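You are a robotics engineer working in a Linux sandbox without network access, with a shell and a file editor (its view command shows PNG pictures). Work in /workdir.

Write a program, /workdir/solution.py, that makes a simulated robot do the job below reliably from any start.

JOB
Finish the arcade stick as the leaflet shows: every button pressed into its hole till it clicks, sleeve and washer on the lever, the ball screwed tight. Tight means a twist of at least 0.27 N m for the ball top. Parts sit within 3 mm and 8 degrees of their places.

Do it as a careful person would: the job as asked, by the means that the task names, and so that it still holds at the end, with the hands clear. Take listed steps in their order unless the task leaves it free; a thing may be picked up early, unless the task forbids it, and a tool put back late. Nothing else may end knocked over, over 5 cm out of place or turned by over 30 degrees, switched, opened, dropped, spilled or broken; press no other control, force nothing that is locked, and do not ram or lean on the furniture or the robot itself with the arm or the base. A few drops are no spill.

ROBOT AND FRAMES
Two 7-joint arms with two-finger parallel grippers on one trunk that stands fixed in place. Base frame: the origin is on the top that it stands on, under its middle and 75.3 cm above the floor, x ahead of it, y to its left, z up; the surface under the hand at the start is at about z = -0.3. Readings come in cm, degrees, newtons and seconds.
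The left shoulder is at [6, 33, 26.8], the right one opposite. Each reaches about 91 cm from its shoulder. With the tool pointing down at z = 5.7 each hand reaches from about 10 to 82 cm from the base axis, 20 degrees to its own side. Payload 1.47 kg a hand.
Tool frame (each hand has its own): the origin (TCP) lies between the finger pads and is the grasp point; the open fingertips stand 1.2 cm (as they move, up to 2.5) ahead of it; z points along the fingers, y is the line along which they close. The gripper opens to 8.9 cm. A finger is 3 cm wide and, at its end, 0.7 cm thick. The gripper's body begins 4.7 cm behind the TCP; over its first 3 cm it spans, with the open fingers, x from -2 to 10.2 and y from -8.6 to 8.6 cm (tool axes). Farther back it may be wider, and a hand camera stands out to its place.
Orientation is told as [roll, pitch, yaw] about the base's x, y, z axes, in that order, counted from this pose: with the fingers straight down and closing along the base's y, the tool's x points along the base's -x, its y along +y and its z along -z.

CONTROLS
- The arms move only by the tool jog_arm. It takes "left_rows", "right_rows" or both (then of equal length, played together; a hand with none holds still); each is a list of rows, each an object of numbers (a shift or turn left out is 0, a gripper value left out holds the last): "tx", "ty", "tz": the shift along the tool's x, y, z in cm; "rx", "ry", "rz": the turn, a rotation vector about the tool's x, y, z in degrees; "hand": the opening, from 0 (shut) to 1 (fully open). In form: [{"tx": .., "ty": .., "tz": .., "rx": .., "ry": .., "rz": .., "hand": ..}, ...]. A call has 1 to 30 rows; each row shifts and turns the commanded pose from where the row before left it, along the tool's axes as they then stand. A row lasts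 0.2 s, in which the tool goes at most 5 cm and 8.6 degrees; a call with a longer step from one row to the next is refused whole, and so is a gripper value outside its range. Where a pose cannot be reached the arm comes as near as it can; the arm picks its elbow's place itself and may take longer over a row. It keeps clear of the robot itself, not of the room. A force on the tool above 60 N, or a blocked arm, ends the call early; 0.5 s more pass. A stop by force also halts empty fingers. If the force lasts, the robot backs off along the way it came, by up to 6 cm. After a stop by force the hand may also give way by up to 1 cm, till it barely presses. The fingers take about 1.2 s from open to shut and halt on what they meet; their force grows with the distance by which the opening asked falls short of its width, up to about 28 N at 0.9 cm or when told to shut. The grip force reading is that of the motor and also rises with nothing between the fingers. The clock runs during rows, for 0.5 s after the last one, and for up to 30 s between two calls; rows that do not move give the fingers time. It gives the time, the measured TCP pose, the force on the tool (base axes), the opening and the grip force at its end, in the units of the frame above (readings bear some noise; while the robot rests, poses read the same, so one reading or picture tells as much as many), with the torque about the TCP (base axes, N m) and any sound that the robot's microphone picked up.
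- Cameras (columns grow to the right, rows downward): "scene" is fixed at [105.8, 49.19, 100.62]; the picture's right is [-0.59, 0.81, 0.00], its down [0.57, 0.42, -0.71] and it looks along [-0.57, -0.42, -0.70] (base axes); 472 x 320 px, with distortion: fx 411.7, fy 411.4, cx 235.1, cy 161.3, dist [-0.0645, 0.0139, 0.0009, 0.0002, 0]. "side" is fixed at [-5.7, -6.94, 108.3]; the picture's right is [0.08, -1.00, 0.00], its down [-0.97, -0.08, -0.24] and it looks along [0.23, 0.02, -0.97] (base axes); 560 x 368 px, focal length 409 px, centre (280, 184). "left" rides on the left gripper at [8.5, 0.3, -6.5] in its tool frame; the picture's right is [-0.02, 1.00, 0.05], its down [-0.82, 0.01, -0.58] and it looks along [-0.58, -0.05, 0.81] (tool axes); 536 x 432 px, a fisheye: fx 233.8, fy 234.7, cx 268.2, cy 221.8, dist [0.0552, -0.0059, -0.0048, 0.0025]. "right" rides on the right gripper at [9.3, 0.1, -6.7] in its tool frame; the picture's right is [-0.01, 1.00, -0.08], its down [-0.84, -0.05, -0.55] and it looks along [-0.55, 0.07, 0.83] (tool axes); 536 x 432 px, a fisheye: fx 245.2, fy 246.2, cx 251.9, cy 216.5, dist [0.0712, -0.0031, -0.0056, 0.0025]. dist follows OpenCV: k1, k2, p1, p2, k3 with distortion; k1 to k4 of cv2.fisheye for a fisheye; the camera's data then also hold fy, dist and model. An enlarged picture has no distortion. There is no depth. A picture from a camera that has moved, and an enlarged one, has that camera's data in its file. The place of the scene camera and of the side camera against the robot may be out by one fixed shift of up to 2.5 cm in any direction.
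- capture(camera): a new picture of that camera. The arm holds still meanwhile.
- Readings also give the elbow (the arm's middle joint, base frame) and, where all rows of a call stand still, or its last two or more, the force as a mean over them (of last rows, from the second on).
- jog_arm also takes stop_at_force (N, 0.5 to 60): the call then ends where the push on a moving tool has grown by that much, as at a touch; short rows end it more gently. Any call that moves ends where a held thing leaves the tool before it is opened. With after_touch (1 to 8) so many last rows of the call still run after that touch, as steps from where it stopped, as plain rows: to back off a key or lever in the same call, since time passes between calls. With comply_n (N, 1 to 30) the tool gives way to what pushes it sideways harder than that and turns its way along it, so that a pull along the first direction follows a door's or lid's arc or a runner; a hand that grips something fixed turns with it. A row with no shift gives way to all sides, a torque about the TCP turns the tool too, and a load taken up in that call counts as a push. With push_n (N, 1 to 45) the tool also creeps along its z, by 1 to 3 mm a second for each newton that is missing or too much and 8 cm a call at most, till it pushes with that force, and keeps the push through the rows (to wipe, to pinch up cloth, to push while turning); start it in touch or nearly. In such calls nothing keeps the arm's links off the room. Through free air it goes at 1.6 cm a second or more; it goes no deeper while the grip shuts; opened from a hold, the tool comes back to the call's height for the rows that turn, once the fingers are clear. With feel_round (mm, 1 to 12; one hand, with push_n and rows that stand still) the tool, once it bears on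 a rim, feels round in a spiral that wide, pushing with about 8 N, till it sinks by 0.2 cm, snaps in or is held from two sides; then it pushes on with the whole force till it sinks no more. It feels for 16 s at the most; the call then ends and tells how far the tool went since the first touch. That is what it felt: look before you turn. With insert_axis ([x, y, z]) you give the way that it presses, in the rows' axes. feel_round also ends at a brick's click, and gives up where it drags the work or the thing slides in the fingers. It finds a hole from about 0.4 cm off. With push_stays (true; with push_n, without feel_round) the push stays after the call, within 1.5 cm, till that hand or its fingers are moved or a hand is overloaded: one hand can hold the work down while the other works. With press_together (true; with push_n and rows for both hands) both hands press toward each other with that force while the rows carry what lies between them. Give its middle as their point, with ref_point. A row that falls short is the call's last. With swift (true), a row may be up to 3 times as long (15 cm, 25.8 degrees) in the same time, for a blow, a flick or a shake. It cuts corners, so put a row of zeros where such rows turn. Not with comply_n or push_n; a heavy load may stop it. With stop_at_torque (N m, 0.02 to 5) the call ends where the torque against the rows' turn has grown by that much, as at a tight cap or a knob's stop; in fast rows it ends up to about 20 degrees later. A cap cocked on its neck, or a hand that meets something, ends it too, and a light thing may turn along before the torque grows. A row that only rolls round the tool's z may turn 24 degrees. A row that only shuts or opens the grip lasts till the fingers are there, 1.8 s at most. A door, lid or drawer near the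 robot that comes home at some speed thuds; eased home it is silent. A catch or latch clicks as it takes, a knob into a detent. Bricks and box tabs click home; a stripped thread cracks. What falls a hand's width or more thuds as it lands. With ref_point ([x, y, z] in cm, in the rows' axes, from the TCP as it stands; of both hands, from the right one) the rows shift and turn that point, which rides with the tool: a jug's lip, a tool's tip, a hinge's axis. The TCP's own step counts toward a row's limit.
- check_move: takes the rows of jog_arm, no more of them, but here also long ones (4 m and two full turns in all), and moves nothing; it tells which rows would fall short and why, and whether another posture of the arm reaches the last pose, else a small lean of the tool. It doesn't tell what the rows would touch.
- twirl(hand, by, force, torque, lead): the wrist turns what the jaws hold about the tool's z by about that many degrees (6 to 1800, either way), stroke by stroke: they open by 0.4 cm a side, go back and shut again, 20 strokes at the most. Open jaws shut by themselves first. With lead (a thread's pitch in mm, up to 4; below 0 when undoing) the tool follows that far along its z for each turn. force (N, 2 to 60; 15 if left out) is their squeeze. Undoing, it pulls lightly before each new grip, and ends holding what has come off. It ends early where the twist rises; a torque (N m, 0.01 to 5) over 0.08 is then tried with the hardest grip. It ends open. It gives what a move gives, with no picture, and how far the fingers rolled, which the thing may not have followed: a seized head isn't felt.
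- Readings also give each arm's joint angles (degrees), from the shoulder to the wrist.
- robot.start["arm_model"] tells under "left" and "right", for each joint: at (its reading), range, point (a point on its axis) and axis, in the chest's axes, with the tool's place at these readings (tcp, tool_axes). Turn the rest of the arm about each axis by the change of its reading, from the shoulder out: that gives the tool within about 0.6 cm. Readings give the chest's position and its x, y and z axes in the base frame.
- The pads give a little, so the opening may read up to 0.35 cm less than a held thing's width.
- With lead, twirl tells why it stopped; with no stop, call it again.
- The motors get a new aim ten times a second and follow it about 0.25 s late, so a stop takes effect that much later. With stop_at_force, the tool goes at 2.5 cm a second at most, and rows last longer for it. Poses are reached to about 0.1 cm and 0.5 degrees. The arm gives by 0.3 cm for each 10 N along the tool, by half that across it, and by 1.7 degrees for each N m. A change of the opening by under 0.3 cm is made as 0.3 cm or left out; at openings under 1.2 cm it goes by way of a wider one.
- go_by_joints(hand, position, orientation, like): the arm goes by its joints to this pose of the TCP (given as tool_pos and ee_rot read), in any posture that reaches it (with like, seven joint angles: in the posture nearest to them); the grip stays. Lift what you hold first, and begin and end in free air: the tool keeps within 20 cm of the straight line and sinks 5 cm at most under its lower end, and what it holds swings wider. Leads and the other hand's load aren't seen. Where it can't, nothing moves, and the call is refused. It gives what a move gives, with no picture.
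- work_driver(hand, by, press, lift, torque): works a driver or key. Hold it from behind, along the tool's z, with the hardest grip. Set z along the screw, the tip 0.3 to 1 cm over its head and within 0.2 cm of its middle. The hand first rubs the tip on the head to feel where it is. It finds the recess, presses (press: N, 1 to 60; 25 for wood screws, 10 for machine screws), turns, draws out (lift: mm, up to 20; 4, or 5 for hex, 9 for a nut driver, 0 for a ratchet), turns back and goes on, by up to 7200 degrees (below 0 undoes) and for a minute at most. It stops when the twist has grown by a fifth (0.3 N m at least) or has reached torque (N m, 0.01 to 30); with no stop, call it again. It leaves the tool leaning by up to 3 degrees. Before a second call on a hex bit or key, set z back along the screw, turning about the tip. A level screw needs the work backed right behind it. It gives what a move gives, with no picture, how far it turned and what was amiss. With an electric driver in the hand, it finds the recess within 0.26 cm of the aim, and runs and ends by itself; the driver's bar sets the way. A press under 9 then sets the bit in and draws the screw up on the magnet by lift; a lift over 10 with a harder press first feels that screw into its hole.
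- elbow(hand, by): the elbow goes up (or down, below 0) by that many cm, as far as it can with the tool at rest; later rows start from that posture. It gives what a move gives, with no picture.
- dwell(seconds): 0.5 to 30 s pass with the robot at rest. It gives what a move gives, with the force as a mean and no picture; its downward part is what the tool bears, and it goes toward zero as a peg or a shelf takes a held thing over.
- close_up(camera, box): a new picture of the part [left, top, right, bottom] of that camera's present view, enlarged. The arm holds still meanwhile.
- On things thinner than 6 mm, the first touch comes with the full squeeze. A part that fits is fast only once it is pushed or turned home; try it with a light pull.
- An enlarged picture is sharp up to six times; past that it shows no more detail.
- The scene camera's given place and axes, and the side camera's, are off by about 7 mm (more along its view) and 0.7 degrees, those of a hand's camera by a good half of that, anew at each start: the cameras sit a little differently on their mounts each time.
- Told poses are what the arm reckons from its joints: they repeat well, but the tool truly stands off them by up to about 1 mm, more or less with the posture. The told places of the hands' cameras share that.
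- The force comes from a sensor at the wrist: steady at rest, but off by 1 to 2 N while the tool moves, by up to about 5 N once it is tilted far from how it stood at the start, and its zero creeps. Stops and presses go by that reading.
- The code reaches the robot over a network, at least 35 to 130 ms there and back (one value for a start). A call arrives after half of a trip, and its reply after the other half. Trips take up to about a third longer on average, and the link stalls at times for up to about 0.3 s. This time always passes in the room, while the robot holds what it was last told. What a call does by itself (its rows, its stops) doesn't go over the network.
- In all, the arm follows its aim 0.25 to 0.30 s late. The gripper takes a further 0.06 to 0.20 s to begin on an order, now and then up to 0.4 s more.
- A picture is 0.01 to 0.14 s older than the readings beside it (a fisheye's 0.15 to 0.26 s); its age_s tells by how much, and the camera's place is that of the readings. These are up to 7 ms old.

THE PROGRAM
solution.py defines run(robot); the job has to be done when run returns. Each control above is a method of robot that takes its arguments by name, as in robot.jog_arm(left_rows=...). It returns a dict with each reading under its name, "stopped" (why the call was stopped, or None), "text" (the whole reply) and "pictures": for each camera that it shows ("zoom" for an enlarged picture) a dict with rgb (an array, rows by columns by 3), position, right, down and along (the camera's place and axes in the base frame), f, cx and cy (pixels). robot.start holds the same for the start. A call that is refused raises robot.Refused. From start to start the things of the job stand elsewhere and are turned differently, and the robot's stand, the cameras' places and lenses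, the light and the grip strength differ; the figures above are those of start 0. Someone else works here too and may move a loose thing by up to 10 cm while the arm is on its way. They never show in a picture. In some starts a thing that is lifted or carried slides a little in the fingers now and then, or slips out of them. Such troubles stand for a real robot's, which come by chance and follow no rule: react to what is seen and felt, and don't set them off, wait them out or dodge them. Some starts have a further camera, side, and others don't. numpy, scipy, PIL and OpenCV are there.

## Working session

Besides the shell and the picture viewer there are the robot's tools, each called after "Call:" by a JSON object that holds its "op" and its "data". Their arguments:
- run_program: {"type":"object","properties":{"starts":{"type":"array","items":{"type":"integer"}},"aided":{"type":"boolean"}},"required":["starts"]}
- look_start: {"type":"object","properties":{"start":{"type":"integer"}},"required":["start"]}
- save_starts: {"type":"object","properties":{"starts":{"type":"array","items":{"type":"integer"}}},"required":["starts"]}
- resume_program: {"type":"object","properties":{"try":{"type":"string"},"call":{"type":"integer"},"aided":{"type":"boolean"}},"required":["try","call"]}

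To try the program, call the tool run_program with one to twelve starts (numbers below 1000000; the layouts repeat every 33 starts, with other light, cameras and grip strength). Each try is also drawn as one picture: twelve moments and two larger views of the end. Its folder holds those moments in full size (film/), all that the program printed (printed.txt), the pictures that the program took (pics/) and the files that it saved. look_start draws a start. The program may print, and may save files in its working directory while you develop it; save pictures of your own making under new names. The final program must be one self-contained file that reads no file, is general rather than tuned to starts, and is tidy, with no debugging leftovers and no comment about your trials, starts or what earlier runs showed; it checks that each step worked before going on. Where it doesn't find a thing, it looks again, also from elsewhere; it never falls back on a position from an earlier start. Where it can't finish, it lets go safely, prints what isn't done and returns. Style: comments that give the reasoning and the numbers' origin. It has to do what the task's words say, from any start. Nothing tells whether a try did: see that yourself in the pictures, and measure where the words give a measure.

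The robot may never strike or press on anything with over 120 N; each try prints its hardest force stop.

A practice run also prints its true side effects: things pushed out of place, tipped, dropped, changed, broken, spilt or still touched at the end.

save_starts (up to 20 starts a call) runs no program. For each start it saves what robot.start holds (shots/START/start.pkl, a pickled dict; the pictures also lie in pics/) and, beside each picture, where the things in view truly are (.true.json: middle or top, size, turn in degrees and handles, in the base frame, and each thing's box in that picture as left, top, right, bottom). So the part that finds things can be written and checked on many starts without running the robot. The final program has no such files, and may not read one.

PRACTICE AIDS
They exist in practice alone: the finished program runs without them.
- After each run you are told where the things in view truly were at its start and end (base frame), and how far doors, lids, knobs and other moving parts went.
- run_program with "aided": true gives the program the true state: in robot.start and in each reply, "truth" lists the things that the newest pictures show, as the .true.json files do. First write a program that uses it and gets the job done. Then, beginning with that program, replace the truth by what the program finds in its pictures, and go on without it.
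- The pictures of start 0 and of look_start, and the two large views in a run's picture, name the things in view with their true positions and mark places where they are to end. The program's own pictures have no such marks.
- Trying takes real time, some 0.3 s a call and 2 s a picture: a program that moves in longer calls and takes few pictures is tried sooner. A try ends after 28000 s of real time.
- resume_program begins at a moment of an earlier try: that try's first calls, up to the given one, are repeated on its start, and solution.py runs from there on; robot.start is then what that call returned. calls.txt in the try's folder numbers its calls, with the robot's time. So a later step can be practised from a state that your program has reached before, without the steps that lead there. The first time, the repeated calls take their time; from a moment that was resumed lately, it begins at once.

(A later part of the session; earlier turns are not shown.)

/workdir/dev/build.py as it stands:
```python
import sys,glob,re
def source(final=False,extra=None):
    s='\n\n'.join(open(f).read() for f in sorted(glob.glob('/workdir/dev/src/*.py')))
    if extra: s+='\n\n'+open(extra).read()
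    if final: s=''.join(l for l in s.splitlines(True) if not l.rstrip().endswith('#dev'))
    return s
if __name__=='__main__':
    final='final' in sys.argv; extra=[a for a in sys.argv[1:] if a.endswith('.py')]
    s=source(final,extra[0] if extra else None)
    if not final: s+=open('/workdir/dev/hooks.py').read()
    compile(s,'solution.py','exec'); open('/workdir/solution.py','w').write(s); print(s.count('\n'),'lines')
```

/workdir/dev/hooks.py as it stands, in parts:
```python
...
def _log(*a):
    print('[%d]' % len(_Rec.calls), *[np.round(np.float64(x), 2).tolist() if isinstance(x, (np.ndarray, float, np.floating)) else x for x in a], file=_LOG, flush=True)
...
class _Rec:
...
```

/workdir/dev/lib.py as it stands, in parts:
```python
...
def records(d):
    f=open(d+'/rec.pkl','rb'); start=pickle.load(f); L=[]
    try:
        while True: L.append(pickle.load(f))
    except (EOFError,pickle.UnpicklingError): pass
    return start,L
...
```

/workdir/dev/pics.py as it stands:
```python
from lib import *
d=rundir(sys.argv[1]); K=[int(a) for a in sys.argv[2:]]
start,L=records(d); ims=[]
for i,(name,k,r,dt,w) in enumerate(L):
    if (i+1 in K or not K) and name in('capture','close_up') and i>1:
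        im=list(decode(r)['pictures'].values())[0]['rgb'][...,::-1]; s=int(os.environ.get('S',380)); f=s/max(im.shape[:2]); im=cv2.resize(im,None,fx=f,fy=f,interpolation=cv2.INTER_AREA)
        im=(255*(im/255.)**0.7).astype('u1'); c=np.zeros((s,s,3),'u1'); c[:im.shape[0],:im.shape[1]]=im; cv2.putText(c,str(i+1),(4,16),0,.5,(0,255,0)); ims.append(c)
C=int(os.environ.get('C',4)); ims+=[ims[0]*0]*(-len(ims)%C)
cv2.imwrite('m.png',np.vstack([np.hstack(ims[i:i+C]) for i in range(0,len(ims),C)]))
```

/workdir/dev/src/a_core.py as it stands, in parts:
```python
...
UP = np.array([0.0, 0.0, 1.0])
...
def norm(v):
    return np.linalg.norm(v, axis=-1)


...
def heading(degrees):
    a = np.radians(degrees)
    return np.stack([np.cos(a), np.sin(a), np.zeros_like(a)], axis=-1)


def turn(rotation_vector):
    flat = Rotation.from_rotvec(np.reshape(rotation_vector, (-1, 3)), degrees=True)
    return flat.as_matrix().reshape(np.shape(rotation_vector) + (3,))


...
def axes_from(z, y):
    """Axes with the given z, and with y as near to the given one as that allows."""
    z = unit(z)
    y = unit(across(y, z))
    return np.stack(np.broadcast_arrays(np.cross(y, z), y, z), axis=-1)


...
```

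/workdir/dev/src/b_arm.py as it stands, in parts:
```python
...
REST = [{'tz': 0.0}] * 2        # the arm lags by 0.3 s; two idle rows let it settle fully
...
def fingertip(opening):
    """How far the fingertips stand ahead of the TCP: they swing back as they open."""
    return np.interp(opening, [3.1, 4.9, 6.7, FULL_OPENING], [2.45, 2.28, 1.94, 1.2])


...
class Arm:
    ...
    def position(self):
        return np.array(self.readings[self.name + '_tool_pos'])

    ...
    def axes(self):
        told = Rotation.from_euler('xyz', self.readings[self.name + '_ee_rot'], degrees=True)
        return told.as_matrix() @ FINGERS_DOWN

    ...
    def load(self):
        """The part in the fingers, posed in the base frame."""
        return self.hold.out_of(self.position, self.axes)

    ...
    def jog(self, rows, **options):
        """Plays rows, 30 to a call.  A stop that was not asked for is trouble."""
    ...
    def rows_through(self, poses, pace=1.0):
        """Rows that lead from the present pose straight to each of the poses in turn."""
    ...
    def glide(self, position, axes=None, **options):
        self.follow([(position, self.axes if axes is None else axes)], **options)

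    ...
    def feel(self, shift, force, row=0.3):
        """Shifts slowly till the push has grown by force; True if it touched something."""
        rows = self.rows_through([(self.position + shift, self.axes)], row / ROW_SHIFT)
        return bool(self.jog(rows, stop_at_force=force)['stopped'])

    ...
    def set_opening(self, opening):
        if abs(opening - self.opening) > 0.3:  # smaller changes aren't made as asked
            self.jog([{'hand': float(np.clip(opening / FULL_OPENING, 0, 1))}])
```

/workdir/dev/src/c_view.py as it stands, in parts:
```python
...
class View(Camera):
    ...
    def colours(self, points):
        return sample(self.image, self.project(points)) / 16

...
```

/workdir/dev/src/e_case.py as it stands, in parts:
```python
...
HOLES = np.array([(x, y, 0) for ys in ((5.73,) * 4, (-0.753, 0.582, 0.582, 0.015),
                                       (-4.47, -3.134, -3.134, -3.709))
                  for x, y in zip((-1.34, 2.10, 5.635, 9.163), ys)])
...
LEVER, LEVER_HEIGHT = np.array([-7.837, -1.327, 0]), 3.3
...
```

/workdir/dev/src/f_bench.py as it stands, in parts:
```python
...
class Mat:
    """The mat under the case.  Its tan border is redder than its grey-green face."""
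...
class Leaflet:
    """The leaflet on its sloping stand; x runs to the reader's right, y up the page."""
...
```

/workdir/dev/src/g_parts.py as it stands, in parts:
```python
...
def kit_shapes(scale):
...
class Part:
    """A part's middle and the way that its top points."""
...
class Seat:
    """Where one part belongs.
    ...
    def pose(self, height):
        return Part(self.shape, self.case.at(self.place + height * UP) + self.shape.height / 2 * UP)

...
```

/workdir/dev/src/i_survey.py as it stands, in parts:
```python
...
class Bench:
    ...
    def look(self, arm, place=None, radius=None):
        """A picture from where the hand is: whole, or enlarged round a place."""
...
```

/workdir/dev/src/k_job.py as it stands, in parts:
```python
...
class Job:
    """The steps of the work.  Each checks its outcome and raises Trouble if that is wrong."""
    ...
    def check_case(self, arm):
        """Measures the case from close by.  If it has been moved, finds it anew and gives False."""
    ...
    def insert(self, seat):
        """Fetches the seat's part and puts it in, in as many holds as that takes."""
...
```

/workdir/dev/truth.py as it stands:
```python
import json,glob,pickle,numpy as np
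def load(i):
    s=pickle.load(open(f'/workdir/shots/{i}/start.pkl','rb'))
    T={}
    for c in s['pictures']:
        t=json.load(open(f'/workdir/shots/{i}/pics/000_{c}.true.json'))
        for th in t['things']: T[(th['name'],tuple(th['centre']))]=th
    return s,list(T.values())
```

View /workdir/dev/m.png

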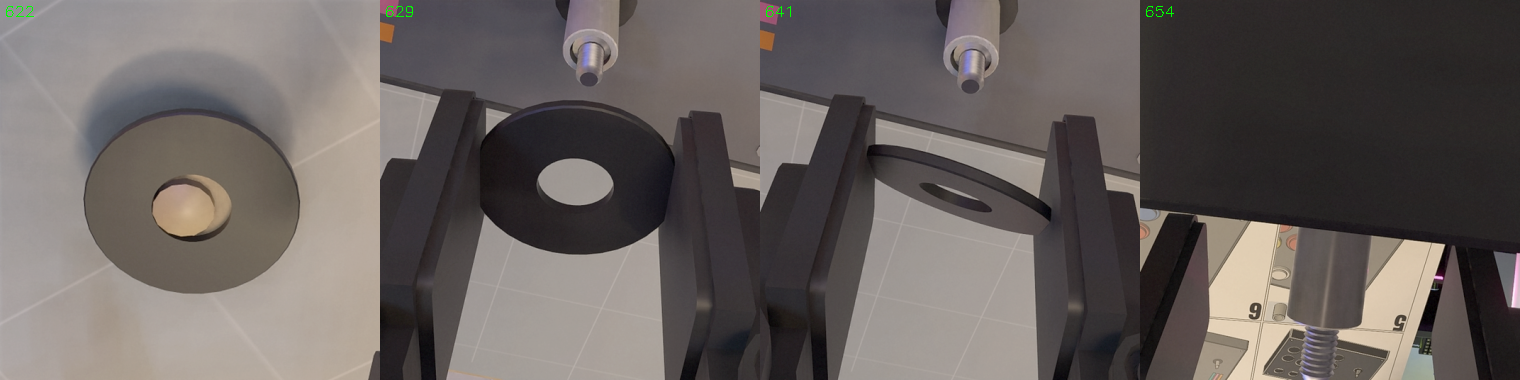

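```bash
cd /workdir/dev; cat > restore.py <<'E'
def _restore(robot, path):
    import pickle
    d = pickle.load(open(path, 'rb')); job = Job(robot); b = job.bench
    b.case.middle, b.case.axes, b.case.scale = d['case']; b.mat = Mat.__new__(Mat); b.mat.__dict__ = d['mat']; b.leaflet = Leaflet.__new__(Leaflet); b.leaflet.__dict__ = d['leaf']
    b.colours = d['col']; b.room.table = d['table']; b.room.clutter = cKDTree(d['cl']); b.shapes = kit_shapes(b.case.scale); b.room.things = [b.mat, b.case, b.leaflet]
    b.room.things += [Part(b.shapes[nm], mi, ax, c) for nm, mi, ax, c in d['parts']]
    for a, s, f in zip(b.arms, d['sweep'], d['fix']): a.sweep, a.lens_fix = s, f
    for n, row in enumerate(('small', 'upper', 'lower')):
        shape = b.shapes['large button' if n else 'small button']
        job.steps.append([Seat(f'{row} button {i % 4 + 1}', b.case, shape, HOLES[i], b.colours[i]) for i in range(4 * n, 4 * n + 4)])
    for name in ('sleeve', 'washer', 'ball'): job.steps.append([Seat(name, b.case, b.shapes[name], LEVER)])
    job.seats = {s.name: s for st in job.steps for s in st}
    b.case.filled = [job.seats[n] for n in d['filled']]; job.done = list(b.case.filled)
    return job
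E
cat restore.py > x1.py; cat >> x1.py <<'E'
def run(robot):
    job = _restore(robot, '/workdir/runs/015_start74/state652.pkl'); b = job.bench; arm = job.arms[1]; seat = job.seats['washer']; shape = seat.shape
    job.check_case(arm)
    def where(tag):
        b.look(arm, seat.pose(1).middle, 4)
        t = [t for t in _Rec.truth if 'washer' in t['name']]
        t = t[0] if t else dict(centre=np.zeros(3), tilt=-1)
        _log(tag, np.array(t['centre']) - seat.pose(0).middle, t['tilt']); return np.array(t['centre'])
    w = 2 * shape.radius; tip = fingertip(w); base = seat.pose(0).foot; R = arm.axes; depth = 0.55
    for off in ((0.15, 0), (0, 0.15), (-0.25, 0), (0, -0.28), (0.2, 0.2), (0, 0)):
        p = base + R[:, :2] @ off
        arm.glide(p + (tip - depth + 4) * UP, R, pace=0.4)
        arm.feel(p + (tip - depth + 2.65) * UP - arm.position, 4)
        where('held %s' % (off,))
        arm.set_opening(w + 0.6); arm.jog(REST)
        c = where('released')
        for k in range(3):
            if c[2] - base[2] < 0.5: break
            spiral = np.linspace(0.2, 0.5, 22)[:, None] * heading(np.arange(22) * 60.0)
            here = np.append(base[:2], arm.position[2] - (0.3 if k == 0 else 0))
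            arm.jog(arm.rows_through([(here + s, R @ turn([0, 0, 4.0 * i * (-1) ** k if k < 1 else 0])) for i, s in enumerate(spiral)] + [(here, R)]))
            c = where('stirred')
        # take it again where it is
        arm.set_opening(w + 1.2)
        if c[2] - base[2] < 0.5:
            arm.glide(base + (fingertip(w + 1.2) + 0.8) * UP, R, pace=0.4)
            arm.feel(-1.2 * UP, 4, row=0.1); _log('touch', arm.position - base, fingertip(arm.opening), arm.opening, arm.force); depth = 0.08
        arm.set_opening(w - 1); _log('grip', arm.opening - w, arm.force, arm.position - base)
        try: arm.glide(base + (tip + 4.5) * UP, R, pace=0.15)
        except Trouble as e: _log(e)
        c = where('lifted')
        if c[2] - base[2] < 3: break
E
python3 build.py x1.py
```

```text
2276 lines
```

Call:
{"op": "resume_program", "data": {"try": "015_start74", "call": 630, "aided": true}}

```text
start 74: the program ran to its end; ended at 909 s after 16 calls; force stops 0; side effects: none; picture: runs/016_start74/film.png
truly, at the start (base frame, cm): arcade stick case middle [42.2, -24.6, 4.3], turned 59.0 degrees; shaft sleeve middle [67.0, -22.7, 0.5], turned 22.0 degrees; dust washer middle [47.0, 0.0, 1.6], turned 80.0 degrees; large red pushbutton middle [32.2, -61.0, 0.9], turned 140.0 degrees; large yellow pushbutton middle [46.3, -49.6, 1.7], turned -140.0 degrees; large green pushbutton middle [15.1, -38.8, 0.7], turned 149.0 degrees; large blue pushbutton middle [59.8, -10.2, 1.7], turned 34.0 degrees; large blue pushbutton middle [29.3, -50.4, 1.7], turned -116.0 degrees; large red pushbutton middle [48.5, -5.8, 1.7], turned -178.0 degrees; large yellow pushbutton middle [73.3, -11.7, 0.7], turned 26.0 degrees; large green pushbutton middle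 [15.1, -49.6, 1.1], turned 170.0 degrees; small white pushbutton middle [55.4, -14.3, 1.7], turned 20.0 degrees; small orange pushbutton middle [30.9, -35.4, 1.7], turned -168.0 degrees; small orange pushbutton middle [45.9, 13.4, 0.6], turned -117.0 degrees; small white pushbutton middle [53.3, -30.1, 1.7], turned 150.0 degrees; ball top middle [60.9, -27.0, 2.0], turned 36.0 degrees
truly, at the end (base frame, cm): arcade stick case middle [42.3, -24.6, 4.3], turned 59.0 degrees; shaft sleeve middle [39.4, -32.1, 6.0], turned -54.0 degrees; dust washer middle [39.4, -32.1, 4.9], turned 55.0 degrees; large red pushbutton middle [46.2, -24.4, 4.3], turned -157.0 degrees; large yellow pushbutton middle [42.9, -22.5, 4.3], turned -132.0 degrees; large green pushbutton middle [50.4, -18.6, 4.3], turned 81.0 degrees; large blue pushbutton middle [47.2, -16.6, 4.3], turned 28.0 degrees; large blue pushbutton middle [45.5, -28.1, 4.3], turned -6.0 degrees; large red pushbutton middle [42.3, -26.2, 4.3], turned -152.0 degrees; large yellow pushbutton middle [48.0, -21.4, 4.3], turned 134.0 degrees; large green pushbutton middle [44.8, -19.4, 4.3], turned -64.0 degrees; small white pushbutton middle [36.6, -22.7, 4.3], turned -58.0 degrees; small orange pushbutton middle [40.3, -16.7, 4.3], turned 41.0 degrees; small orange pushbutton middle [38.5, -19.7, 4.3], turned -99.0 degrees; small white pushbutton middle [42.2, -13.6, 4.3], turned 100.0 degrees; ball top middle [61.0, -27.0, 2.0], turned 36.0 degrees
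```

```bash
cd /workdir; cat runs/016_start74/log.txt | cut -c1-200; cd dev; python3 pics.py 74
```

```text
[3] case 0.9 [0.2, -0.33, -0.06]
[6] held (0.15, 0) [0.04, 0.05, 2.51] 0
[9] released [0.14, 0.05, 0.01] 0
[12] touch [0.02, 0.0, 2.34] 2.28 4.88 [-0.1, 0.2, 0.3]
[13] grip -1.01 [0.2, 1.2, 7.0] [0.19, -0.04, 2.67]
[16] lifted [0.14, 0.05, 0.01] 0
[16] real 22.49 cpu 0.37
```

View /workdir/dev/m.png

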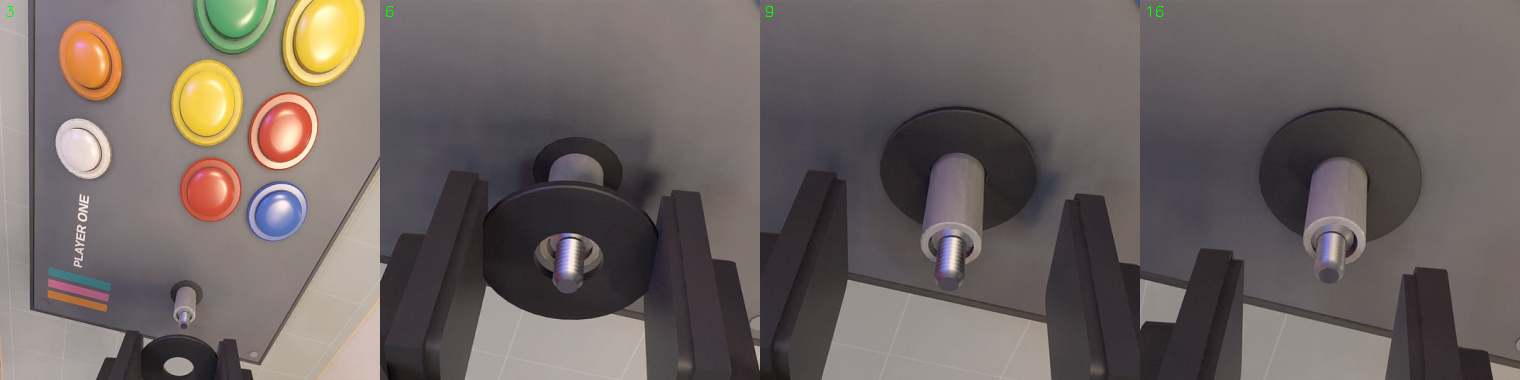

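```bash
cd /workdir/dev; cat restore.py > x1.py; cat >> x1.py <<'E'
def run(robot):
    job = _restore(robot, '/workdir/runs/015_start74/state652.pkl'); b = job.bench; arm = job.arms[1]; seat = job.seats['washer']; shape = seat.shape
    job.check_case(arm)
    def where(tag):
        b.look(arm, seat.pose(1).middle, 4)
        t = [t for t in _Rec.truth if 'washer' in t['name']]
        t = t[0] if t else dict(centre=np.zeros(3), tilt=-1)
        _log(tag, (np.array(t['centre']) - seat.pose(0).middle - (0.14, 0.05, 0)) @ R, t['tilt']); return np.array(t['centre'])
    w = 2 * shape.radius; tip = fingertip(w); base = seat.pose(0).foot; R = axes_from(-UP, arm.axes[:, 1]); depth = 0.55
    ways = [(0.0, 0.3), (0.15, 0.3), (0.4, 0.3), (0.8, 0.3), (0.8, 0.6), (1.2, 0.3)]
    for off in ((-0.15, 0), (0, 0.2), (0.3, 0), (0, -0.28), (0.2, 0.2), (-0.1, -0.1), (-0.25, 0), (0, 0)):
        p = base + R[:, :2] @ off
        arm.glide(p + (tip - depth + 4) * UP, R, pace=0.4)
        arm.feel(p + (tip - depth + 2.65) * UP - arm.position, 4)
        where('held %s' % (off,))
        arm.set_opening(w + 0.6); arm.jog(REST)
        c = where('released')
        for k in range(3):
            if c[2] - base[2] < 0.5: break
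            spiral = np.linspace(0.2, 0.5, 22)[:, None] * heading(np.arange(22) * 60.0)
            here = np.append(base[:2], arm.position[2] - (0.3 if k == 0 else 0))
            arm.jog(arm.rows_through([(here + s, R @ turn([0, 0, 4.0 * i * (-1) ** k if k < 1 else 0])) for i, s in enumerate(spiral)] + [(here, R)]))
            c = where('stirred')
        for way in list(ways):
            arm.set_opening(w + 0.6)
            if c[2] - base[2] < 0.5:
                arm.glide(base + (fingertip(w + 0.6) + 0.8) * UP, R, pace=0.4)
                arm.feel(-1.2 * UP, 4, row=0.1); depth = 0.08
                arm.jog([dict(tz=way[0] / 3)] * 3 + REST); _log('touch', way, arm.position - base, arm.opening - w, arm.force)
            arm.set_opening(w - way[1]); _log('grip', arm.opening - w, arm.force, arm.position - base, arm.readings['right_gripper_force'])
            try: arm.jog([dict(tz=-0.2)] * 8); arm.glide(base + (tip + 4.5) * UP, R, pace=0.15)
            except Trouble as e: _log(e)
            c = where('lifted')
            if c[2] - base[2] > 3: ways.remove(way); ways.insert(0, way); break
        else: break
E
python3 build.py x1.py
```

```text
2279 lines
```

Call:
{"op": "resume_program", "data": {"try": "015_start74", "call": 630, "aided": true}}

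```text
start 74: the program ran to its end; ended at 982 s after 62 calls; force stops 0; side effects: the hand isn't clear of fs washer; picture: runs/017_start74/film.png
truly, at the start (base frame, cm): arcade stick case middle [42.2, -24.6, 4.3], turned 59.0 degrees; shaft sleeve middle [67.0, -22.7, 0.5], turned 22.0 degrees; dust washer middle [47.0, 0.0, 1.6], turned 80.0 degrees; large red pushbutton middle [32.2, -61.0, 0.9], turned 140.0 degrees; large yellow pushbutton middle [46.3, -49.6, 1.7], turned -140.0 degrees; large green pushbutton middle [15.1, -38.8, 0.7], turned 149.0 degrees; large blue pushbutton middle [59.8, -10.2, 1.7], turned 34.0 degrees; large blue pushbutton middle [29.3, -50.4, 1.7], turned -116.0 degrees; large red pushbutton middle [48.5, -5.8, 1.7], turned -178.0 degrees; large yellow pushbutton middle [73.3, -11.7, 0.7], turned 26.0 degrees; large green pushbutton middle [15.1, -49.6, 1.1], turned 170.0 degrees; small white pushbutton middle [55.4, -14.3, 1.7], turned 20.0 degrees; small orange pushbutton middle [30.9, -35.4, 1.7], turned -168.0 degrees; small orange pushbutton middle [45.9, 13.4, 0.6], turned -117.0 degrees; small white pushbutton middle [53.3, -30.1, 1.7], turned 150.0 degrees; ball top middle [60.9, -27.0, 2.0], turned 36.0 degrees
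truly, at the end (base frame, cm): arcade stick case middle [42.3, -24.6, 4.3], turned 59.0 degrees; shaft sleeve middle [39.3, -32.1, 6.0], turned -52.0 degrees; dust washer middle [39.3, -32.3, 6.9], turned 46.0 degrees; large red pushbutton middle [46.2, -24.4, 4.3], turned -157.0 degrees; large yellow pushbutton middle [42.9, -22.5, 4.3], turned -132.0 degrees; large green pushbutton middle [50.4, -18.6, 4.3], turned 81.0 degrees; large blue pushbutton middle [47.2, -16.6, 4.3], turned 28.0 degrees; large blue pushbutton middle [45.5, -28.1, 4.3], turned -6.0 degrees; large red pushbutton middle [42.3, -26.2, 4.3], turned -152.0 degrees; large yellow pushbutton middle [48.0, -21.4, 4.3], turned 134.0 degrees; large green pushbutton middle [44.8, -19.4, 4.3], turned -64.0 degrees; small white pushbutton middle [36.6, -22.7, 4.3], turned -58.0 degrees; small orange pushbutton middle [40.3, -16.7, 4.3], turned 41.0 degrees; small orange pushbutton middle [38.5, -19.7, 4.3], turned -99.0 degrees; small white pushbutton middle [42.2, -13.6, 4.3], turned 100.0 degrees; ball top middle [61.0, -27.0, 2.0], turned 36.0 degrees
```

```bash
cd /workdir; cat runs/017_start74/log.txt | cut -c1-160
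```

```text
[3] case 0.86 [0.21, -0.34, -0.07]
[6] held (-0.15, 0) [-0.22, -0.04, -2.52] 1
[9] released [-0.12, -0.07, -2.02] 44
[12] stirred [-0.12, -0.07, -2.02] 44
[14] stirred [-0.22, -0.04, -2.02] 44
[16] stirred [-0.25, -0.13, -2.02] 44
[17] grip -0.25 [0.3, 0.6, -0.6] [-0.02, 0.01, 4.22] 0.3
[20] lifted [-0.16, -0.17, -4.72] 44
[23] held (0, 0.2) [-0.18, 0.06, -2.02] 47
[26] released [-0.18, 0.06, -2.02] 47
[29] stirred [-0.18, 0.06, -2.02] 47
[31] stirred [-0.18, 0.06, -2.02] 47
[33] stirred [-0.22, -0.04, -2.02] 46
[34] grip -0.29 [0.4, 0.3, -0.7] [-0.02, 0.08, 4.24] 0.2
[37] lifted [-0.22, -0.04, -2.02] 46
[39] grip -0.29 [0.5, 0.4, -0.5] [-0.02, -0.02, 6.86] 0.1
[42] lifted [-0.22, -0.04, -2.02] 46
[44] grip -0.29 [0.6, 0.5, -0.6] [-0.03, -0.02, 6.91] 0.0
[47] lifted [-0.22, -0.04, -2.02] 46
[49] grip -0.29 [0.5, 0.5, -0.5] [-0.04, 0.01, 6.86] 0.1
[52] lifted [-0.22, -0.04, -2.02] 46
[54] grip -0.57 [0.4, 0.3, -0.2] [-0.03, 0.01, 6.91] 0.0
[57] lifted [-0.22, -0.04, -2.02] 46
[59] grip -0.29 [0.4, 0.4, -0.4] [0.03, 0.02, 6.91] 0.1
[62] lifted [-0.22, -0.04, -2.02] 46
[62] real 98.16 cpu 1.02
```

```bash
cd /workdir/dev; cat restore.py > x1.py; cat >> x1.py <<'E'
def run(robot):
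    job = _restore(robot, '/workdir/runs/015_start74/state652.pkl'); b = job.bench; arm = job.arms[1]; seat = job.seats['washer']; shape = seat.shape
    job.check_case(arm)
    def where(tag):
        b.look(arm, seat.pose(2).middle, 2.5)
        t = [t for t in _Rec.truth if 'washer' in t['name']][0]; s = [t for t in _Rec.truth if 'sleeve' in t['name']][0]
        _log(tag, 'rel', (np.array(t['centre']) - s['centre']) @ R[:, :2], 'h', t['centre'][2] - seat.pose(0).middle[2], 'tilt', t['tilt'], 'arm', (arm.position - base) @ R, arm.force); return t['tilt']
    w = 2 * shape.radius; tip = fingertip(w); base = seat.pose(0).foot + (tip - 0.55) * UP; R = axes_from(-UP, arm.axes[:, 1])
    spiral = np.linspace(0, 0.35, 29)[:, None] * heading(np.arange(29) * 50.0)
    for way in 'ABCD':
      for off in ((0, 0), (-0.15, 0), (0, 0.18), (0.18, 0), (0, -0.18)):
        p = base + R[:, :2] @ off
        arm.glide(p + 2.9 * UP, R, pace=0.3)
        t = arm.feel(p + 1.6 * UP - arm.position, 2.5, row=0.08)
        where('%s %s touch %s' % (way, off, t))
        if not t: continue
        here = np.append(p[:2], arm.position[2])
        if way == 'A': r = arm.jog(arm.rows_through([(here + s - 0.1 * UP, R) for s in spiral]), stop_at_force=5)
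        if way == 'B': r = arm.jog(arm.rows_through([(here + s - 0.2 * UP, R) for s in spiral]), stop_at_force=7)
        if way == 'C': r = arm.jog(arm.rows_through([(here + s, R) for s in spiral]), push_n=2)
        if way == 'D': r = arm.jog(REST, push_n=3, feel_round=4)
        if where('    rubbed %s' % (r['stopped'] or '')[:18]) > 25: return
        t = arm.feel((p[2] + 1.6 - arm.position[2]) * UP, 2.5, row=0.08)
        if where('    then %s' % t) > 25: return
E
python3 build.py x1.py
```

```text
2268 lines
```

Call:
{"op": "resume_program", "data": {"try": "015_start74", "call": 630, "aided": true}}

```text
start 74: the program ran to its end; ended at 1089 s after 115 calls; force stops 0; side effects: fs washer is still touched; picture: runs/018_start74/film.png
truly, at the start (base frame, cm): arcade stick case middle [42.2, -24.6, 4.3], turned 59.0 degrees; shaft sleeve middle [67.0, -22.7, 0.5], turned 22.0 degrees; dust washer middle [47.0, 0.0, 1.6], turned 80.0 degrees; large red pushbutton middle [32.2, -61.0, 0.9], turned 140.0 degrees; large yellow pushbutton middle [46.3, -49.6, 1.7], turned -140.0 degrees; large green pushbutton middle [15.1, -38.8, 0.7], turned 149.0 degrees; large blue pushbutton middle [59.8, -10.2, 1.7], turned 34.0 degrees; large blue pushbutton middle [29.3, -50.4, 1.7], turned -116.0 degrees; large red pushbutton middle [48.5, -5.8, 1.7], turned -178.0 degrees; large yellow pushbutton middle [73.3, -11.7, 0.7], turned 26.0 degrees; large green pushbutton middle [15.1, -49.6, 1.1], turned 170.0 degrees; small white pushbutton middle [55.4, -14.3, 1.7], turned 20.0 degrees; small orange pushbutton middle [30.9, -35.4, 1.7], turned -168.0 degrees; small orange pushbutton middle [45.9, 13.4, 0.6], turned -117.0 degrees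; small white pushbutton middle [53.3, -30.1, 1.7], turned 150.0 degrees; ball top middle [60.9, -27.0, 2.0], turned 36.0 degrees
truly, at the end (base frame, cm): arcade stick case middle [42.3, -24.6, 4.3], turned 58.0 degrees; shaft sleeve middle [39.2, -32.1, 6.0], turned -87.0 degrees; dust washer middle [39.2, -32.1, 6.5], turned 48.0 degrees; large red pushbutton middle [46.1, -24.4, 4.3], turned -158.0 degrees; large yellow pushbutton middle [42.9, -22.5, 4.3], turned -132.0 degrees; large green pushbutton middle [50.4, -18.6, 4.3], turned 81.0 degrees; large blue pushbutton middle [47.2, -16.6, 4.3], turned 27.0 degrees; large blue pushbutton middle [45.5, -28.1, 4.3], turned -7.0 degrees; large red pushbutton middle [42.2, -26.2, 4.3], turned -153.0 degrees; large yellow pushbutton middle [48.0, -21.4, 4.3], turned 134.0 degrees; large green pushbutton middle [44.8, -19.4, 4.3], turned -64.0 degrees; small white pushbutton middle [36.6, -22.7, 4.3], turned -58.0 degrees; small orange pushbutton middle [40.3, -16.6, 4.3], turned 40.0 degrees; small orange pushbutton middle [38.4, -19.7, 4.3], turned -99.0 degrees; small white pushbutton middle [42.2, -13.6, 4.3], turned 100.0 degrees; ball top middle [61.0, -27.0, 2.0], turned 36.0 degrees
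```

```bash
cd /workdir; cat runs/018_start74/log.txt | cut -c1-170
```

```text
[3] case 0.86 [0.21, -0.34, -0.07]
[6] A (0, 0) touch False rel [-0.03, -0.09] h 1.42 tilt 1 arm [0.07, -0.06, -1.51] [0.4, 0.1, -0.5]
[9] A (-0.15, 0) touch True rel [-0.26, -0.12] h 2.32 tilt 1 arm [-0.17, -0.01, -2.47] [0.5, 0.2, 0.1]
[11]     rubbed stopped in row 21  rel [-0.13, -0.06] h 2.22 tilt 2 arm [-0.06, -0.14, -2.34] [1.3, 0.2, -0.7]
[13]     then False rel [-0.13, -0.06] h 1.62 tilt 2 arm [-0.08, -0.12, -1.7] [0.4, 0.4, -0.6]
[16] A (0, 0.18) touch True rel [-0.03, 0.22] h 2.32 tilt 1 arm [-0.01, 0.21, -2.47] [0.1, 0.3, -0.1]
[18]     rubbed stopped in row 22  rel [-0.09, 0.03] h 2.22 tilt 1 arm [-0.17, 0.04, -2.33] [-0.3, 3.6, 0.1]
[20]     then True rel [-0.09, 0.03] h 2.22 tilt 1 arm [-0.16, 0.09, -2.33] [0.5, 3.8, -0.3]
[23] A (0.18, 0) touch False rel [0.09, -0.03] h 1.42 tilt 1 arm [0.17, -0.05, -1.56] [0.2, 0.6, -0.6]
[26] A (0, -0.18) touch True rel [0.06, -0.13] h 2.32 tilt 1 arm [0.06, -0.12, -2.46] [0.4, 0.5, -0.1]
[28]     rubbed stopped in row 26  rel [0.06, -0.13] h 2.32 tilt 7 arm [0.1, -0.17, -2.33] [0.3, 0.2, -0.7]
[30]     then False rel [0.06, -0.13] h 1.52 tilt 7 arm [0.1, -0.13, -1.58] [0.5, 0.5, -0.3]
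[33] B (0, 0) touch False rel [0.0, -0.0] h 1.52 tilt 8 arm [0.01, -0.01, -1.56] [0.5, 0.4, -0.5]
[36] B (-0.15, 0) touch True rel [-0.19, 0.07] h 2.32 tilt 8 arm [-0.19, 0.08, -2.34] [0.5, 0.1, -0.6]
[38]     rubbed stopped in row 22  rel [-0.19, 0.07] h 2.22 tilt 8 arm [-0.2, 0.05, -2.23] [2.1, 3.0, -1.1]
[40]     then True rel [-0.19, 0.07] h 2.12 tilt 8 arm [-0.2, 0.07, -2.16] [0.3, 3.6, -0.3]
[43] B (0, 0.18) touch False rel [0.03, 0.09] h 1.52 tilt 8 arm [0.05, 0.17, -1.53] [-0.6, -0.1, -0.2]
[46] B (0.18, 0) touch True rel [0.22, 0.03] h 2.42 tilt 8 arm [0.17, 0.01, -2.5] [0.3, 0.3, -0.2]
[48]     rubbed stopped in row 26  rel [0.13, 0.06] h 2.12 tilt 7 arm [0.15, 0.09, -2.15] [0.4, 0.3, -0.3]
[50]     then True rel [0.09, -0.03] h 2.12 tilt 7 arm [0.14, 0.11, -2.14] [0.3, 0.5, -0.1]
[53] B (0, -0.18) touch True rel [-0.07, -0.19] h 2.32 tilt 7 arm [-0.01, -0.16, -2.38] [0.6, 0.4, 0.2]
[55]     rubbed stopped in row 27  rel [0.15, -0.16] h 2.22 tilt 7 arm [0.12, -0.16, -2.24] [0.7, -0.2, -0.7]
[57]     then False rel [0.15, -0.16] h 1.62 tilt 7 arm [0.13, -0.15, -1.58] [0.5, 0.4, -0.4]
[60] C (0, 0) touch False rel [0.0, -0.0] h 1.52 tilt 7 arm [-0.06, -0.02, -1.54] [0.4, 0.6, -0.4]
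[63] C (-0.15, 0) touch True rel [-0.19, 0.07] h 2.32 tilt 7 arm [-0.13, 0.03, -2.35] [0.4, 0.5, 0.0]
[65]     rubbed  rel [-0.09, 0.03] h 1.62 tilt 7 arm [-0.2, 0.1, -1.68] [-3.3, 6.2, 2.9]
[67]     then False rel [-0.09, 0.03] h 1.62 tilt 7 arm [-0.19, 0.11, -1.68] [-3.5, 6.2, 2.9]
[70] C (0, 0.18) touch True rel [-0.15, 0.16] h 2.62 tilt 6 arm [-0.12, 0.2, -2.61] [-2.2, 0.3, 0.2]
[72]     rubbed  rel [-0.06, 0.13] h 1.32 tilt 7 arm [-0.14, 0.21, -1.35] [-8.2, 6.4, 3.1]
[74]     then True rel [-0.06, 0.13] h 1.32 tilt 7 arm [-0.14, 0.21, -1.35] [-0.1, 0.8, -0.6]
[77] C (0.18, 0) touch True rel [0.19, -0.07] h 2.42 tilt 7 arm [0.14, 0.06, -2.46] [0.2, 0.5, 0.1]
[79]     rubbed  rel [0.03, 0.09] h 2.02 tilt 7 arm [-0.0, 0.12, -2.09] [-2.5, 1.0, -0.4]
[81]     then True rel [0.03, 0.09] h 1.82 tilt 7 arm [0.04, 0.09, -1.86] [-2.2, 0.5, -0.1]
[84] C (0, -0.18) touch False rel [0.06, -0.13] h 1.52 tilt 7 arm [0.03, -0.18, -1.57] [0.3, 0.4, -0.3]
[87] D (0, 0) touch True rel [0.03, 0.09] h 2.32 tilt 7 arm [-0.02, -0.0, -2.33] [0.2, 0.4, -0.3]
[88]   < jog_arm 1037.1 stopped in row 2 (right hand): it sank and bears again, or is held from two sides; the commanded pose is now the measure ['the right tool went sin
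[89]     rubbed stopped in row 2 ( rel [-0.09, 0.03] h 0.62 tilt 7 arm [-0.11, 0.08, -0.66] [-0.1, 0.5, 0.7]
[91]     then False rel [-0.06, 0.13] h 1.62 tilt 7 arm [-0.1, 0.12, -1.63] [0.1, 0.5, -0.3]
[94] D (-0.15, 0) touch False rel [-0.13, -0.06] h 1.62 tilt 7 arm [-0.17, -0.05, -1.59] [0.4, 0.3, -0.3]
[97] D (0, 0.18) touch True rel [0.03, 0.09] h 2.82 tilt 7 arm [-0.01, 0.16, -2.86] [-1.1, 0.7, -0.8]
[98]   < jog_arm 1054.9 stopped in row 2 (right hand): it sank and bears again, or is held from two sides; the commanded pose is now the measure ['the right tool went sin
[99]     rubbed stopped in row 2 ( rel [-0.09, 0.03] h 0.62 tilt 7 arm [-0.14, 0.05, -0.66] [0.0, 0.2, 1.1]
[101]     then False rel [-0.09, 0.03] h 1.62 tilt 7 arm [-0.11, 0.05, -1.64] [0.3, 0.2, -0.4]
[104] D (0.18, 0) touch True rel [0.22, 0.03] h 2.42 tilt 7 arm [0.16, 0.04, -2.46] [0.7, 0.2, 0.1]
[105]   < jog_arm 1072.3 stopped in row 2 (right hand): it sank and bears again, or is held from two sides; the commanded pose is now the measure ['the right tool went si
[106]     rubbed stopped in row 2 ( rel [0.09, -0.03] h 0.72 tilt 6 arm [0.0, -0.17, -0.7] [0.1, 0.1, 0.4]
[108]     then False rel [0.09, -0.03] h 1.62 tilt 6 arm [0.03, -0.18, -1.63] [0.2, 0.1, -0.4]
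[111] D (0, -0.18) touch True rel [0.06, -0.13] h 2.32 tilt 6 arm [-0.01, -0.16, -2.36] [0.1, 0.2, 0.5]
[112]   < jog_arm 1085.3 stopped in row 2 (right hand): it sank and bears again, or is held from two sides; the commanded pose is now the measure ['the right tool went si
[113]     rubbed stopped in row 2 ( rel [-0.07, -0.19] h 0.62 tilt 6 arm [-0.07, -0.16, -0.65] [0.0, 0.1, 1.0]
[115]     then False rel [0.0, -0.0] h 1.62 tilt 6 arm [-0.02, -0.09, -1.6] [0.2, 0.2, -0.5]
[115] real 445.08 cpu 2.25
```

```bash
cd /workdir/dev; export OMP_NUM_THREADS=1; python3 - <<'E'
from lib import *
s,L=records('/workdir/runs/018_start74')
for i in (6,33,60,84,87,91,101,108,115):
    T=L[i-1][2]['truth']; print(i,[t['centre'] for t in T if 'sleeve' in t['name']])
print([l for l in L[87][2]['text'].split('\n') if 'went' in l or 'stopped' in l])
s,L=records('/workdir/runs/015_start74')
for i in range(547,558):
    n,k,r,dt,w=L[i]; print(i+1,n,w[-4:-1],r.get('right_tool_pos'),r.get('right_ee_rot'),r.get('right_grip_width'))
E
```

```text
6 [[39.3, -32.1, 6.0]]
33 [[39.3, -32.1, 6.0]]
60 [[39.3, -32.1, 6.0]]
84 [[39.2, -32.1, 6.0]]
87 [[39.2, -32.1, 6.0]]
91 [[39.3, -32.1, 6.0]]
101 [[39.3, -32.1, 6.0]]
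108 [[39.2, -32.1, 6.0]]
115 [[39.2, -32.1, 6.0]]
['the right tool went since the first touch: [0.04, -0.12, 0.01]', 'stopped in row 2 (right hand): it sank and bears again, or is held from two sides; the commanded pose is now the measured one']
548 jog_arm ['travel', 'follow', 'jog'] [48.3, -21.41, 12.99] [-0.1, 7.5, -20.2] 3.16
549 close_up ['<genexpr>', 'bring', 'check_hold'] None None None
550 close_up ['bring', 'check_case', 'view_case'] None None None
551 jog_arm ['glide', 'follow', 'jog'] [48.2, -21.43, 9.9] [0.1, 7.1, -19.6] 3.16
552 jog_arm ['lower', 'feel', 'jog'] [48.31, -21.53, 9.05] [0.1, 7.1, -19.7] 3.16
553 jog_arm ['lower', 'feel', 'jog'] [48.26, -21.43, 8.52] [0.1, 7.1, -19.6] 3.16
554 jog_arm ['<genexpr>', 'lower', 'jog'] [48.25, -21.43, 8.36] [0.1, 7.0, -19.7] 3.16
555 jog_arm ['lower', 'feel', 'jog'] [48.23, -21.44, 8.03] [0.1, 7.1, -19.6] 3.16
556 jog_arm ['insert', 'set_opening', 'jog'] [48.29, -21.45, 7.99] [0.1, 7.1, -19.6] 3.64
557 jog_arm ['glide', 'follow', 'jog'] [48.31, -21.42, 12.99] [0.1, 7.1, -19.6] 3.64
558 close_up ['finish', 'insert', 'check_seated'] None None None
```

```bash
cd /workdir/dev; cat restore.py > x1.py; cat >> x1.py <<'E'
def run(robot):
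    job = _restore(robot, '/workdir/runs/015_start74/state332.pkl'); b = job.bench; arm = job.arms[1]; R = arm.axes
    base = np.array([48.25, -21.43, 8.0]); hole = np.array([48.0, -21.4, 4.3])
    def where(tag):
        b.look(arm, hole + UP, 4)
        t = min(_Rec.truth, key=lambda t: norm((t['centre'] - hole)[:2])); c = [t for t in _Rec.truth if 'case' in t['name']][0]
        _log(tag, 'rel', np.array(t['centre']) - hole, 'tilt', t['tilt'], 'arm', arm.position - base, arm.force, c['centre'], arm.readings['time_s']); return t['tilt']
    for force, off in ((3, (0, 0)), (3, (-0.25, 0)), (3, (0, 0.3)), (3, (0.25, 0.25)), (3, (0.1, -0.2)), (6, (0.3, 0)), (6, (-0.2, 0.3)), (6, (0, -0.3))):
        p = base + (*off, 0)
        arm.glide(p + 1.4 * UP, R, pace=0.3)
        t = arm.feel(p - arm.position, 2.5, row=0.1)
        where('%s %s touch %s' % (force, off, t))
        if not t: continue
        r = arm.jog(REST, push_n=force, feel_round=5, insert_axis=(-UP @ arm.axes).tolist())
        if where('    rubbed') > 25: return
E
python3 build.py x1.py
```

```text
2259 lines
```

Call:
{"op": "resume_program", "data": {"try": "015_start74", "call": 550, "aided": true}}

```text
start 74: the program ran to its end; ended at 845 s after 40 calls; force stops 0; side effects: fs button0 is still touched; fs button6 is still touched; picture: runs/019_start74/film.png
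truly, at the start (base frame, cm): arcade stick case middle [42.2, -24.6, 4.3], turned 59.0 degrees; shaft sleeve middle [67.0, -22.7, 0.5], turned 22.0 degrees; dust washer middle [47.0, 0.0, 1.6], turned 80.0 degrees; large red pushbutton middle [32.2, -61.0, 0.9], turned 140.0 degrees; large yellow pushbutton middle [46.3, -49.6, 1.7], turned -140.0 degrees; large green pushbutton middle [15.1, -38.8, 0.7], turned 149.0 degrees; large blue pushbutton middle [59.8, -10.2, 1.7], turned 34.0 degrees; large blue pushbutton middle [29.3, -50.4, 1.7], turned -116.0 degrees; large red pushbutton middle [48.5, -5.8, 1.7], turned -178.0 degrees; large yellow pushbutton middle [73.3, -11.7, 0.7], turned 26.0 degrees; large green pushbutton middle [15.1, -49.6, 1.1], turned 170.0 degrees; small white pushbutton middle [55.4, -14.3, 1.7], turned 20.0 degrees; small orange pushbutton middle [30.9, -35.4, 1.7], turned -168.0 degrees; small orange pushbutton middle [45.9, 13.4, 0.6], turned -117.0 degrees; small white pushbutton middle [53.3, -30.1, 1.7], turned 150.0 degrees; ball top middle [60.9, -27.0, 2.0], turned 36.0 degrees
truly, at the end (base frame, cm): arcade stick case middle [42.3, -24.6, 4.3], turned 59.0 degrees; shaft sleeve middle [67.0, -22.7, 0.5], turned 22.0 degrees; dust washer middle [47.0, 0.0, 1.6], turned 80.0 degrees; large red pushbutton middle [46.2, -24.5, 4.3], turned -157.0 degrees; large yellow pushbutton middle [42.9, -22.5, 4.3], turned -132.0 degrees; large green pushbutton middle [15.1, -38.8, 0.7], turned 149.0 degrees; large blue pushbutton middle [47.2, -16.6, 4.3], turned 28.0 degrees; large blue pushbutton middle [45.5, -28.2, 4.3], turned -6.0 degrees; large red pushbutton middle [42.3, -26.2, 4.3], turned -152.0 degrees; large yellow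 pushbutton middle [48.1, -21.4, 5.1], turned 130.0 degrees; large green pushbutton middle [44.8, -19.4, 4.3], turned -64.0 degrees; small white pushbutton middle [36.6, -22.8, 4.3], turned -58.0 degrees; small orange pushbutton middle [40.3, -16.7, 4.3], turned 41.0 degrees; small orange pushbutton middle [38.4, -19.8, 4.3], turned -99.0 degrees; small white pushbutton middle [42.2, -13.6, 4.3], turned 100.0 degrees; ball top middle [61.0, -27.0, 2.0], turned 36.0 degrees
```

```bash
cd /workdir; cat runs/019_start74/log.txt | sed 's/stopped in row 2 (right hand): //; s/; the commanded pose[a-z ]*//' | cut -c1-170
```

```text
[5] 3 (0, 0) touch False rel [0.0, 0.0, 1.1] tilt 0 arm [-0.04, -0.02, 0.02] [0.3, 0.1, -0.5] [42.3, -24.6, 4.3] 768.3
[8] 3 (-0.25, 0) touch True rel [-0.1, 0.0, 1.7] tilt 0 arm [-0.18, -0.05, 0.59] [1.7, 0.3, -0.2] [42.3, -24.6, 4.3] 772.6
[9]   < jog_arm 776.2 it sank and bears again, or is held from two sides['the right tool went since the first touch: [0.09, 0.04, -0.96]']
[10]     rubbed rel [0.0, 0.0, 0.6] tilt 1 arm [-0.02, 0.01, -0.48] [0.3, 0.5, 0.7] [42.3, -24.6, 4.3] 776.2
[13] 3 (0, 0.3) touch True rel [0.0, 0.3, 1.9] tilt 2 arm [-0.05, 0.27, 0.76] [0.5, 0.1, 0.1] [42.3, -24.6, 4.3] 780.3
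[14]   < jog_arm 786.3 it sank and bears again, or is held from two sides['the right tool went since the first touch: [-0.04, -0.18, -1.24]']
[15]     rubbed rel [0.0, 0.1, 0.6] tilt 1 arm [-0.08, 0.08, -0.49] [0.7, 0.4, 0.7] [42.3, -24.6, 4.3] 786.3
[18] 3 (0.25, 0.25) touch True rel [0.4, 0.2, 1.9] tilt 1 arm [0.29, 0.24, 0.77] [0.3, -0.1, 0.0] [42.3, -24.6, 4.3] 790.3
[19]   < jog_arm 797.4 it sank and bears again, or is held from two sides['the right tool went since the first touch: [-0.33, -0.17, -1.26]']
[20]     rubbed rel [0.1, 0.1, 0.6] tilt 2 arm [-0.03, 0.04, -0.48] [0.5, 0.5, 0.4] [42.3, -24.6, 4.3] 797.4
[23] 3 (0.1, -0.2) touch True rel [0.2, -0.2, 1.9] tilt 1 arm [0.11, -0.22, 0.77] [0.3, -0.1, 0.3] [42.3, -24.6, 4.3] 801.3
[24]   < jog_arm 809.6 it sank and bears again, or is held from two sides['the right tool went since the first touch: [-0.14, 0.26, -1.23]']
[25]     rubbed rel [0.1, 0.1, 0.6] tilt 2 arm [-0.01, 0.03, -0.48] [0.3, 0.2, 0.7] [42.3, -24.6, 4.3] 809.6
[28] 6 (0.3, 0) touch True rel [0.4, 0.0, 1.9] tilt 0 arm [0.33, 0.02, 0.75] [0.4, 0.0, 0.1] [42.3, -24.6, 4.3] 813.4
[29]   < jog_arm 823.5 it sank and bears again, or is held from two sides['the right tool went since the first touch: [-0.5, 0.06, -1.22]']
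[30]     rubbed rel [0.0, 0.1, 0.7] tilt 5 arm [-0.1, 0.09, -0.48] [1.2, 0.0, 1.0] [42.3, -24.6, 4.3] 823.5
[33] 6 (-0.2, 0.3) touch True rel [-0.1, 0.3, 1.8] tilt 7 arm [-0.21, 0.26, 0.69] [0.5, 0.2, -0.4] [42.3, -24.6, 4.3] 827.3
[34]   < jog_arm 831.1 it sank and bears again, or is held from two sides['the right tool went since the first touch: [-0.02, -0.06, -0.92]']
[35]     rubbed rel [0.0, 0.0, 0.7] tilt 7 arm [-0.18, 0.07, -0.42] [1.1, 0.5, 1.3] [42.3, -24.6, 4.3] 831.1
[38] 6 (0, -0.3) touch True rel [0.2, -0.3, 1.9] tilt 6 arm [0.06, -0.35, 0.71] [0.6, 0.4, -0.1] [42.3, -24.6, 4.3] 834.8
[39]   < jog_arm 844.6 it sank and bears again, or is held from two sides['the right tool went since the first touch: [0.04, 0.36, -1.18]']
[40]     rubbed rel [0.1, 0.0, 0.8] tilt 6 arm [0.11, 0.03, -0.48] [0.4, 0.8, 0.2] [42.3, -24.6, 4.3] 844.6
[40] real 144.81 cpu 0.94
```

```bash
cd /workdir/dev; cat restore.py > x1.py; cat >> x1.py <<'E'
def run(robot):
    job = _restore(robot, '/workdir/runs/015_start74/state652.pkl'); b = job.bench; arm = job.arms[1]; seat = job.seats['washer']; shape = seat.shape
    job.check_case(arm)
    def where(tag):
        b.look(arm, seat.pose(1).middle, 4)
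        t = [t for t in _Rec.truth if 'washer' in t['name']]
        t = t[0] if t else dict(centre=np.zeros(3), tilt=-1)
        _log(tag, (np.array(t['centre']) - seat.pose(0).middle), t['tilt']); return np.array(t['centre'])
    w = 2 * shape.radius; tip = fingertip(w); base = seat.pose(0).foot; R = axes_from(-UP, arm.axes[:, 1])
    def put():
        arm.glide(base + (tip + 3.5) * UP, R, pace=0.4)
        if arm.feel(base + (tip + 0.5) * UP - arm.position, 3, row=0.1): arm.jog(REST, push_n=3, feel_round=5)
        arm.set_opening(w + 0.6); return where('released')
    put()
    for way in [(0.0, 0.3, 0), (0.2, 0.3, 0), (0.5, 0.3, 0), (1.0, 0.3, 0), (0.2, 0.3, 4), (0.2, 0.3, -4), (1.0, 0.7, 0)]:
        arm.set_opening(w + 0.6)
        arm.glide(base + (fingertip(w + 0.6) + 0.8) * UP, R @ turn([way[2], 0, 0]), pace=0.4)
        arm.feel(-1.2 * UP, 4, row=0.1)
        arm.jog([dict(tz=way[0] / 3)] * 3 + REST); _log('touch', way, arm.position - base, arm.opening - w, arm.force)
        arm.set_opening(w - way[1]); _log('grip', arm.opening - w, arm.force, arm.position - base, arm.readings['right_gripper_force']); where('gripped')
        try: arm.jog([dict(tz=-0.2)] * 12 + REST)
        except Trouble as e: _log(e)
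        c = where('lifted')
E
python3 build.py x1.py
```

```text
2267 lines
```

Call:
{"op": "resume_program", "data": {"try": "015_start74", "call": 630, "aided": true}}

```text
start 74: the program ran to its end; ended at 933 s after 27 calls; force stops 0; side effects: fs washer is still touched; picture: runs/020_start74/film.png
truly, at the start (base frame, cm): arcade stick case middle [42.2, -24.6, 4.3], turned 59.0 degrees; shaft sleeve middle [67.0, -22.7, 0.5], turned 22.0 degrees; dust washer middle [47.0, 0.0, 1.6], turned 80.0 degrees; large red pushbutton middle [32.2, -61.0, 0.9], turned 140.0 degrees; large yellow pushbutton middle [46.3, -49.6, 1.7], turned -140.0 degrees; large green pushbutton middle [15.1, -38.8, 0.7], turned 149.0 degrees; large blue pushbutton middle [59.8, -10.2, 1.7], turned 34.0 degrees; large blue pushbutton middle [29.3, -50.4, 1.7], turned -116.0 degrees; large red pushbutton middle [48.5, -5.8, 1.7], turned -178.0 degrees; large yellow pushbutton middle [73.3, -11.7, 0.7], turned 26.0 degrees; large green pushbutton middle [15.1, -49.6, 1.1], turned 170.0 degrees; small white pushbutton middle [55.4, -14.3, 1.7], turned 20.0 degrees; small orange pushbutton middle [30.9, -35.4, 1.7], turned -168.0 degrees; small orange pushbutton middle [45.9, 13.4, 0.6], turned -117.0 degrees; small white pushbutton middle [53.3, -30.1, 1.7], turned 150.0 degrees; ball top middle [60.9, -27.0, 2.0], turned 36.0 degrees
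truly, at the end (base frame, cm): arcade stick case middle [42.3, -24.6, 4.3], turned 59.0 degrees; shaft sleeve middle [39.4, -32.1, 6.0], turned -54.0 degrees; dust washer middle [39.4, -32.2, 4.9], turned 56.0 degrees; large red pushbutton middle [46.2, -24.4, 4.3], turned -157.0 degrees; large yellow pushbutton middle [42.9, -22.5, 4.3], turned -132.0 degrees; large green pushbutton middle [50.4, -18.6, 4.3], turned 81.0 degrees; large blue pushbutton middle [47.2, -16.6, 4.3], turned 28.0 degrees; large blue pushbutton middle [45.5, -28.1, 4.3], turned -6.0 degrees; large red pushbutton middle [42.3, -26.2, 4.3], turned -152.0 degrees; large yellow pushbutton middle [48.0, -21.4, 4.3], turned 134.0 degrees; large green pushbutton middle [44.8, -19.4, 4.3], turned -64.0 degrees; small white pushbutton middle [36.6, -22.7, 4.3], turned -58.0 degrees; small orange pushbutton middle [40.3, -16.7, 4.3], turned 41.0 degrees; small orange pushbutton middle [38.5, -19.7, 4.3], turned -99.0 degrees; small white pushbutton middle [42.2, -13.6, 4.3], turned 100.0 degrees; ball top middle [61.0, -27.0, 2.0], turned 36.0 degrees
CRASH ^^^^^^^^^^^^^^^^^^^^^^^^^^^^^^^^^^^^^^^^^^^
  File "solution.py", line 288, in jog
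    raise Trouble(f"the {self.name} arm stopped: {reply['stopped']}")
<run_path>.Trouble: the right arm stopped: stopped in row 1 (right hand): the held thing left the tool; the commanded pose is now the measured one
```

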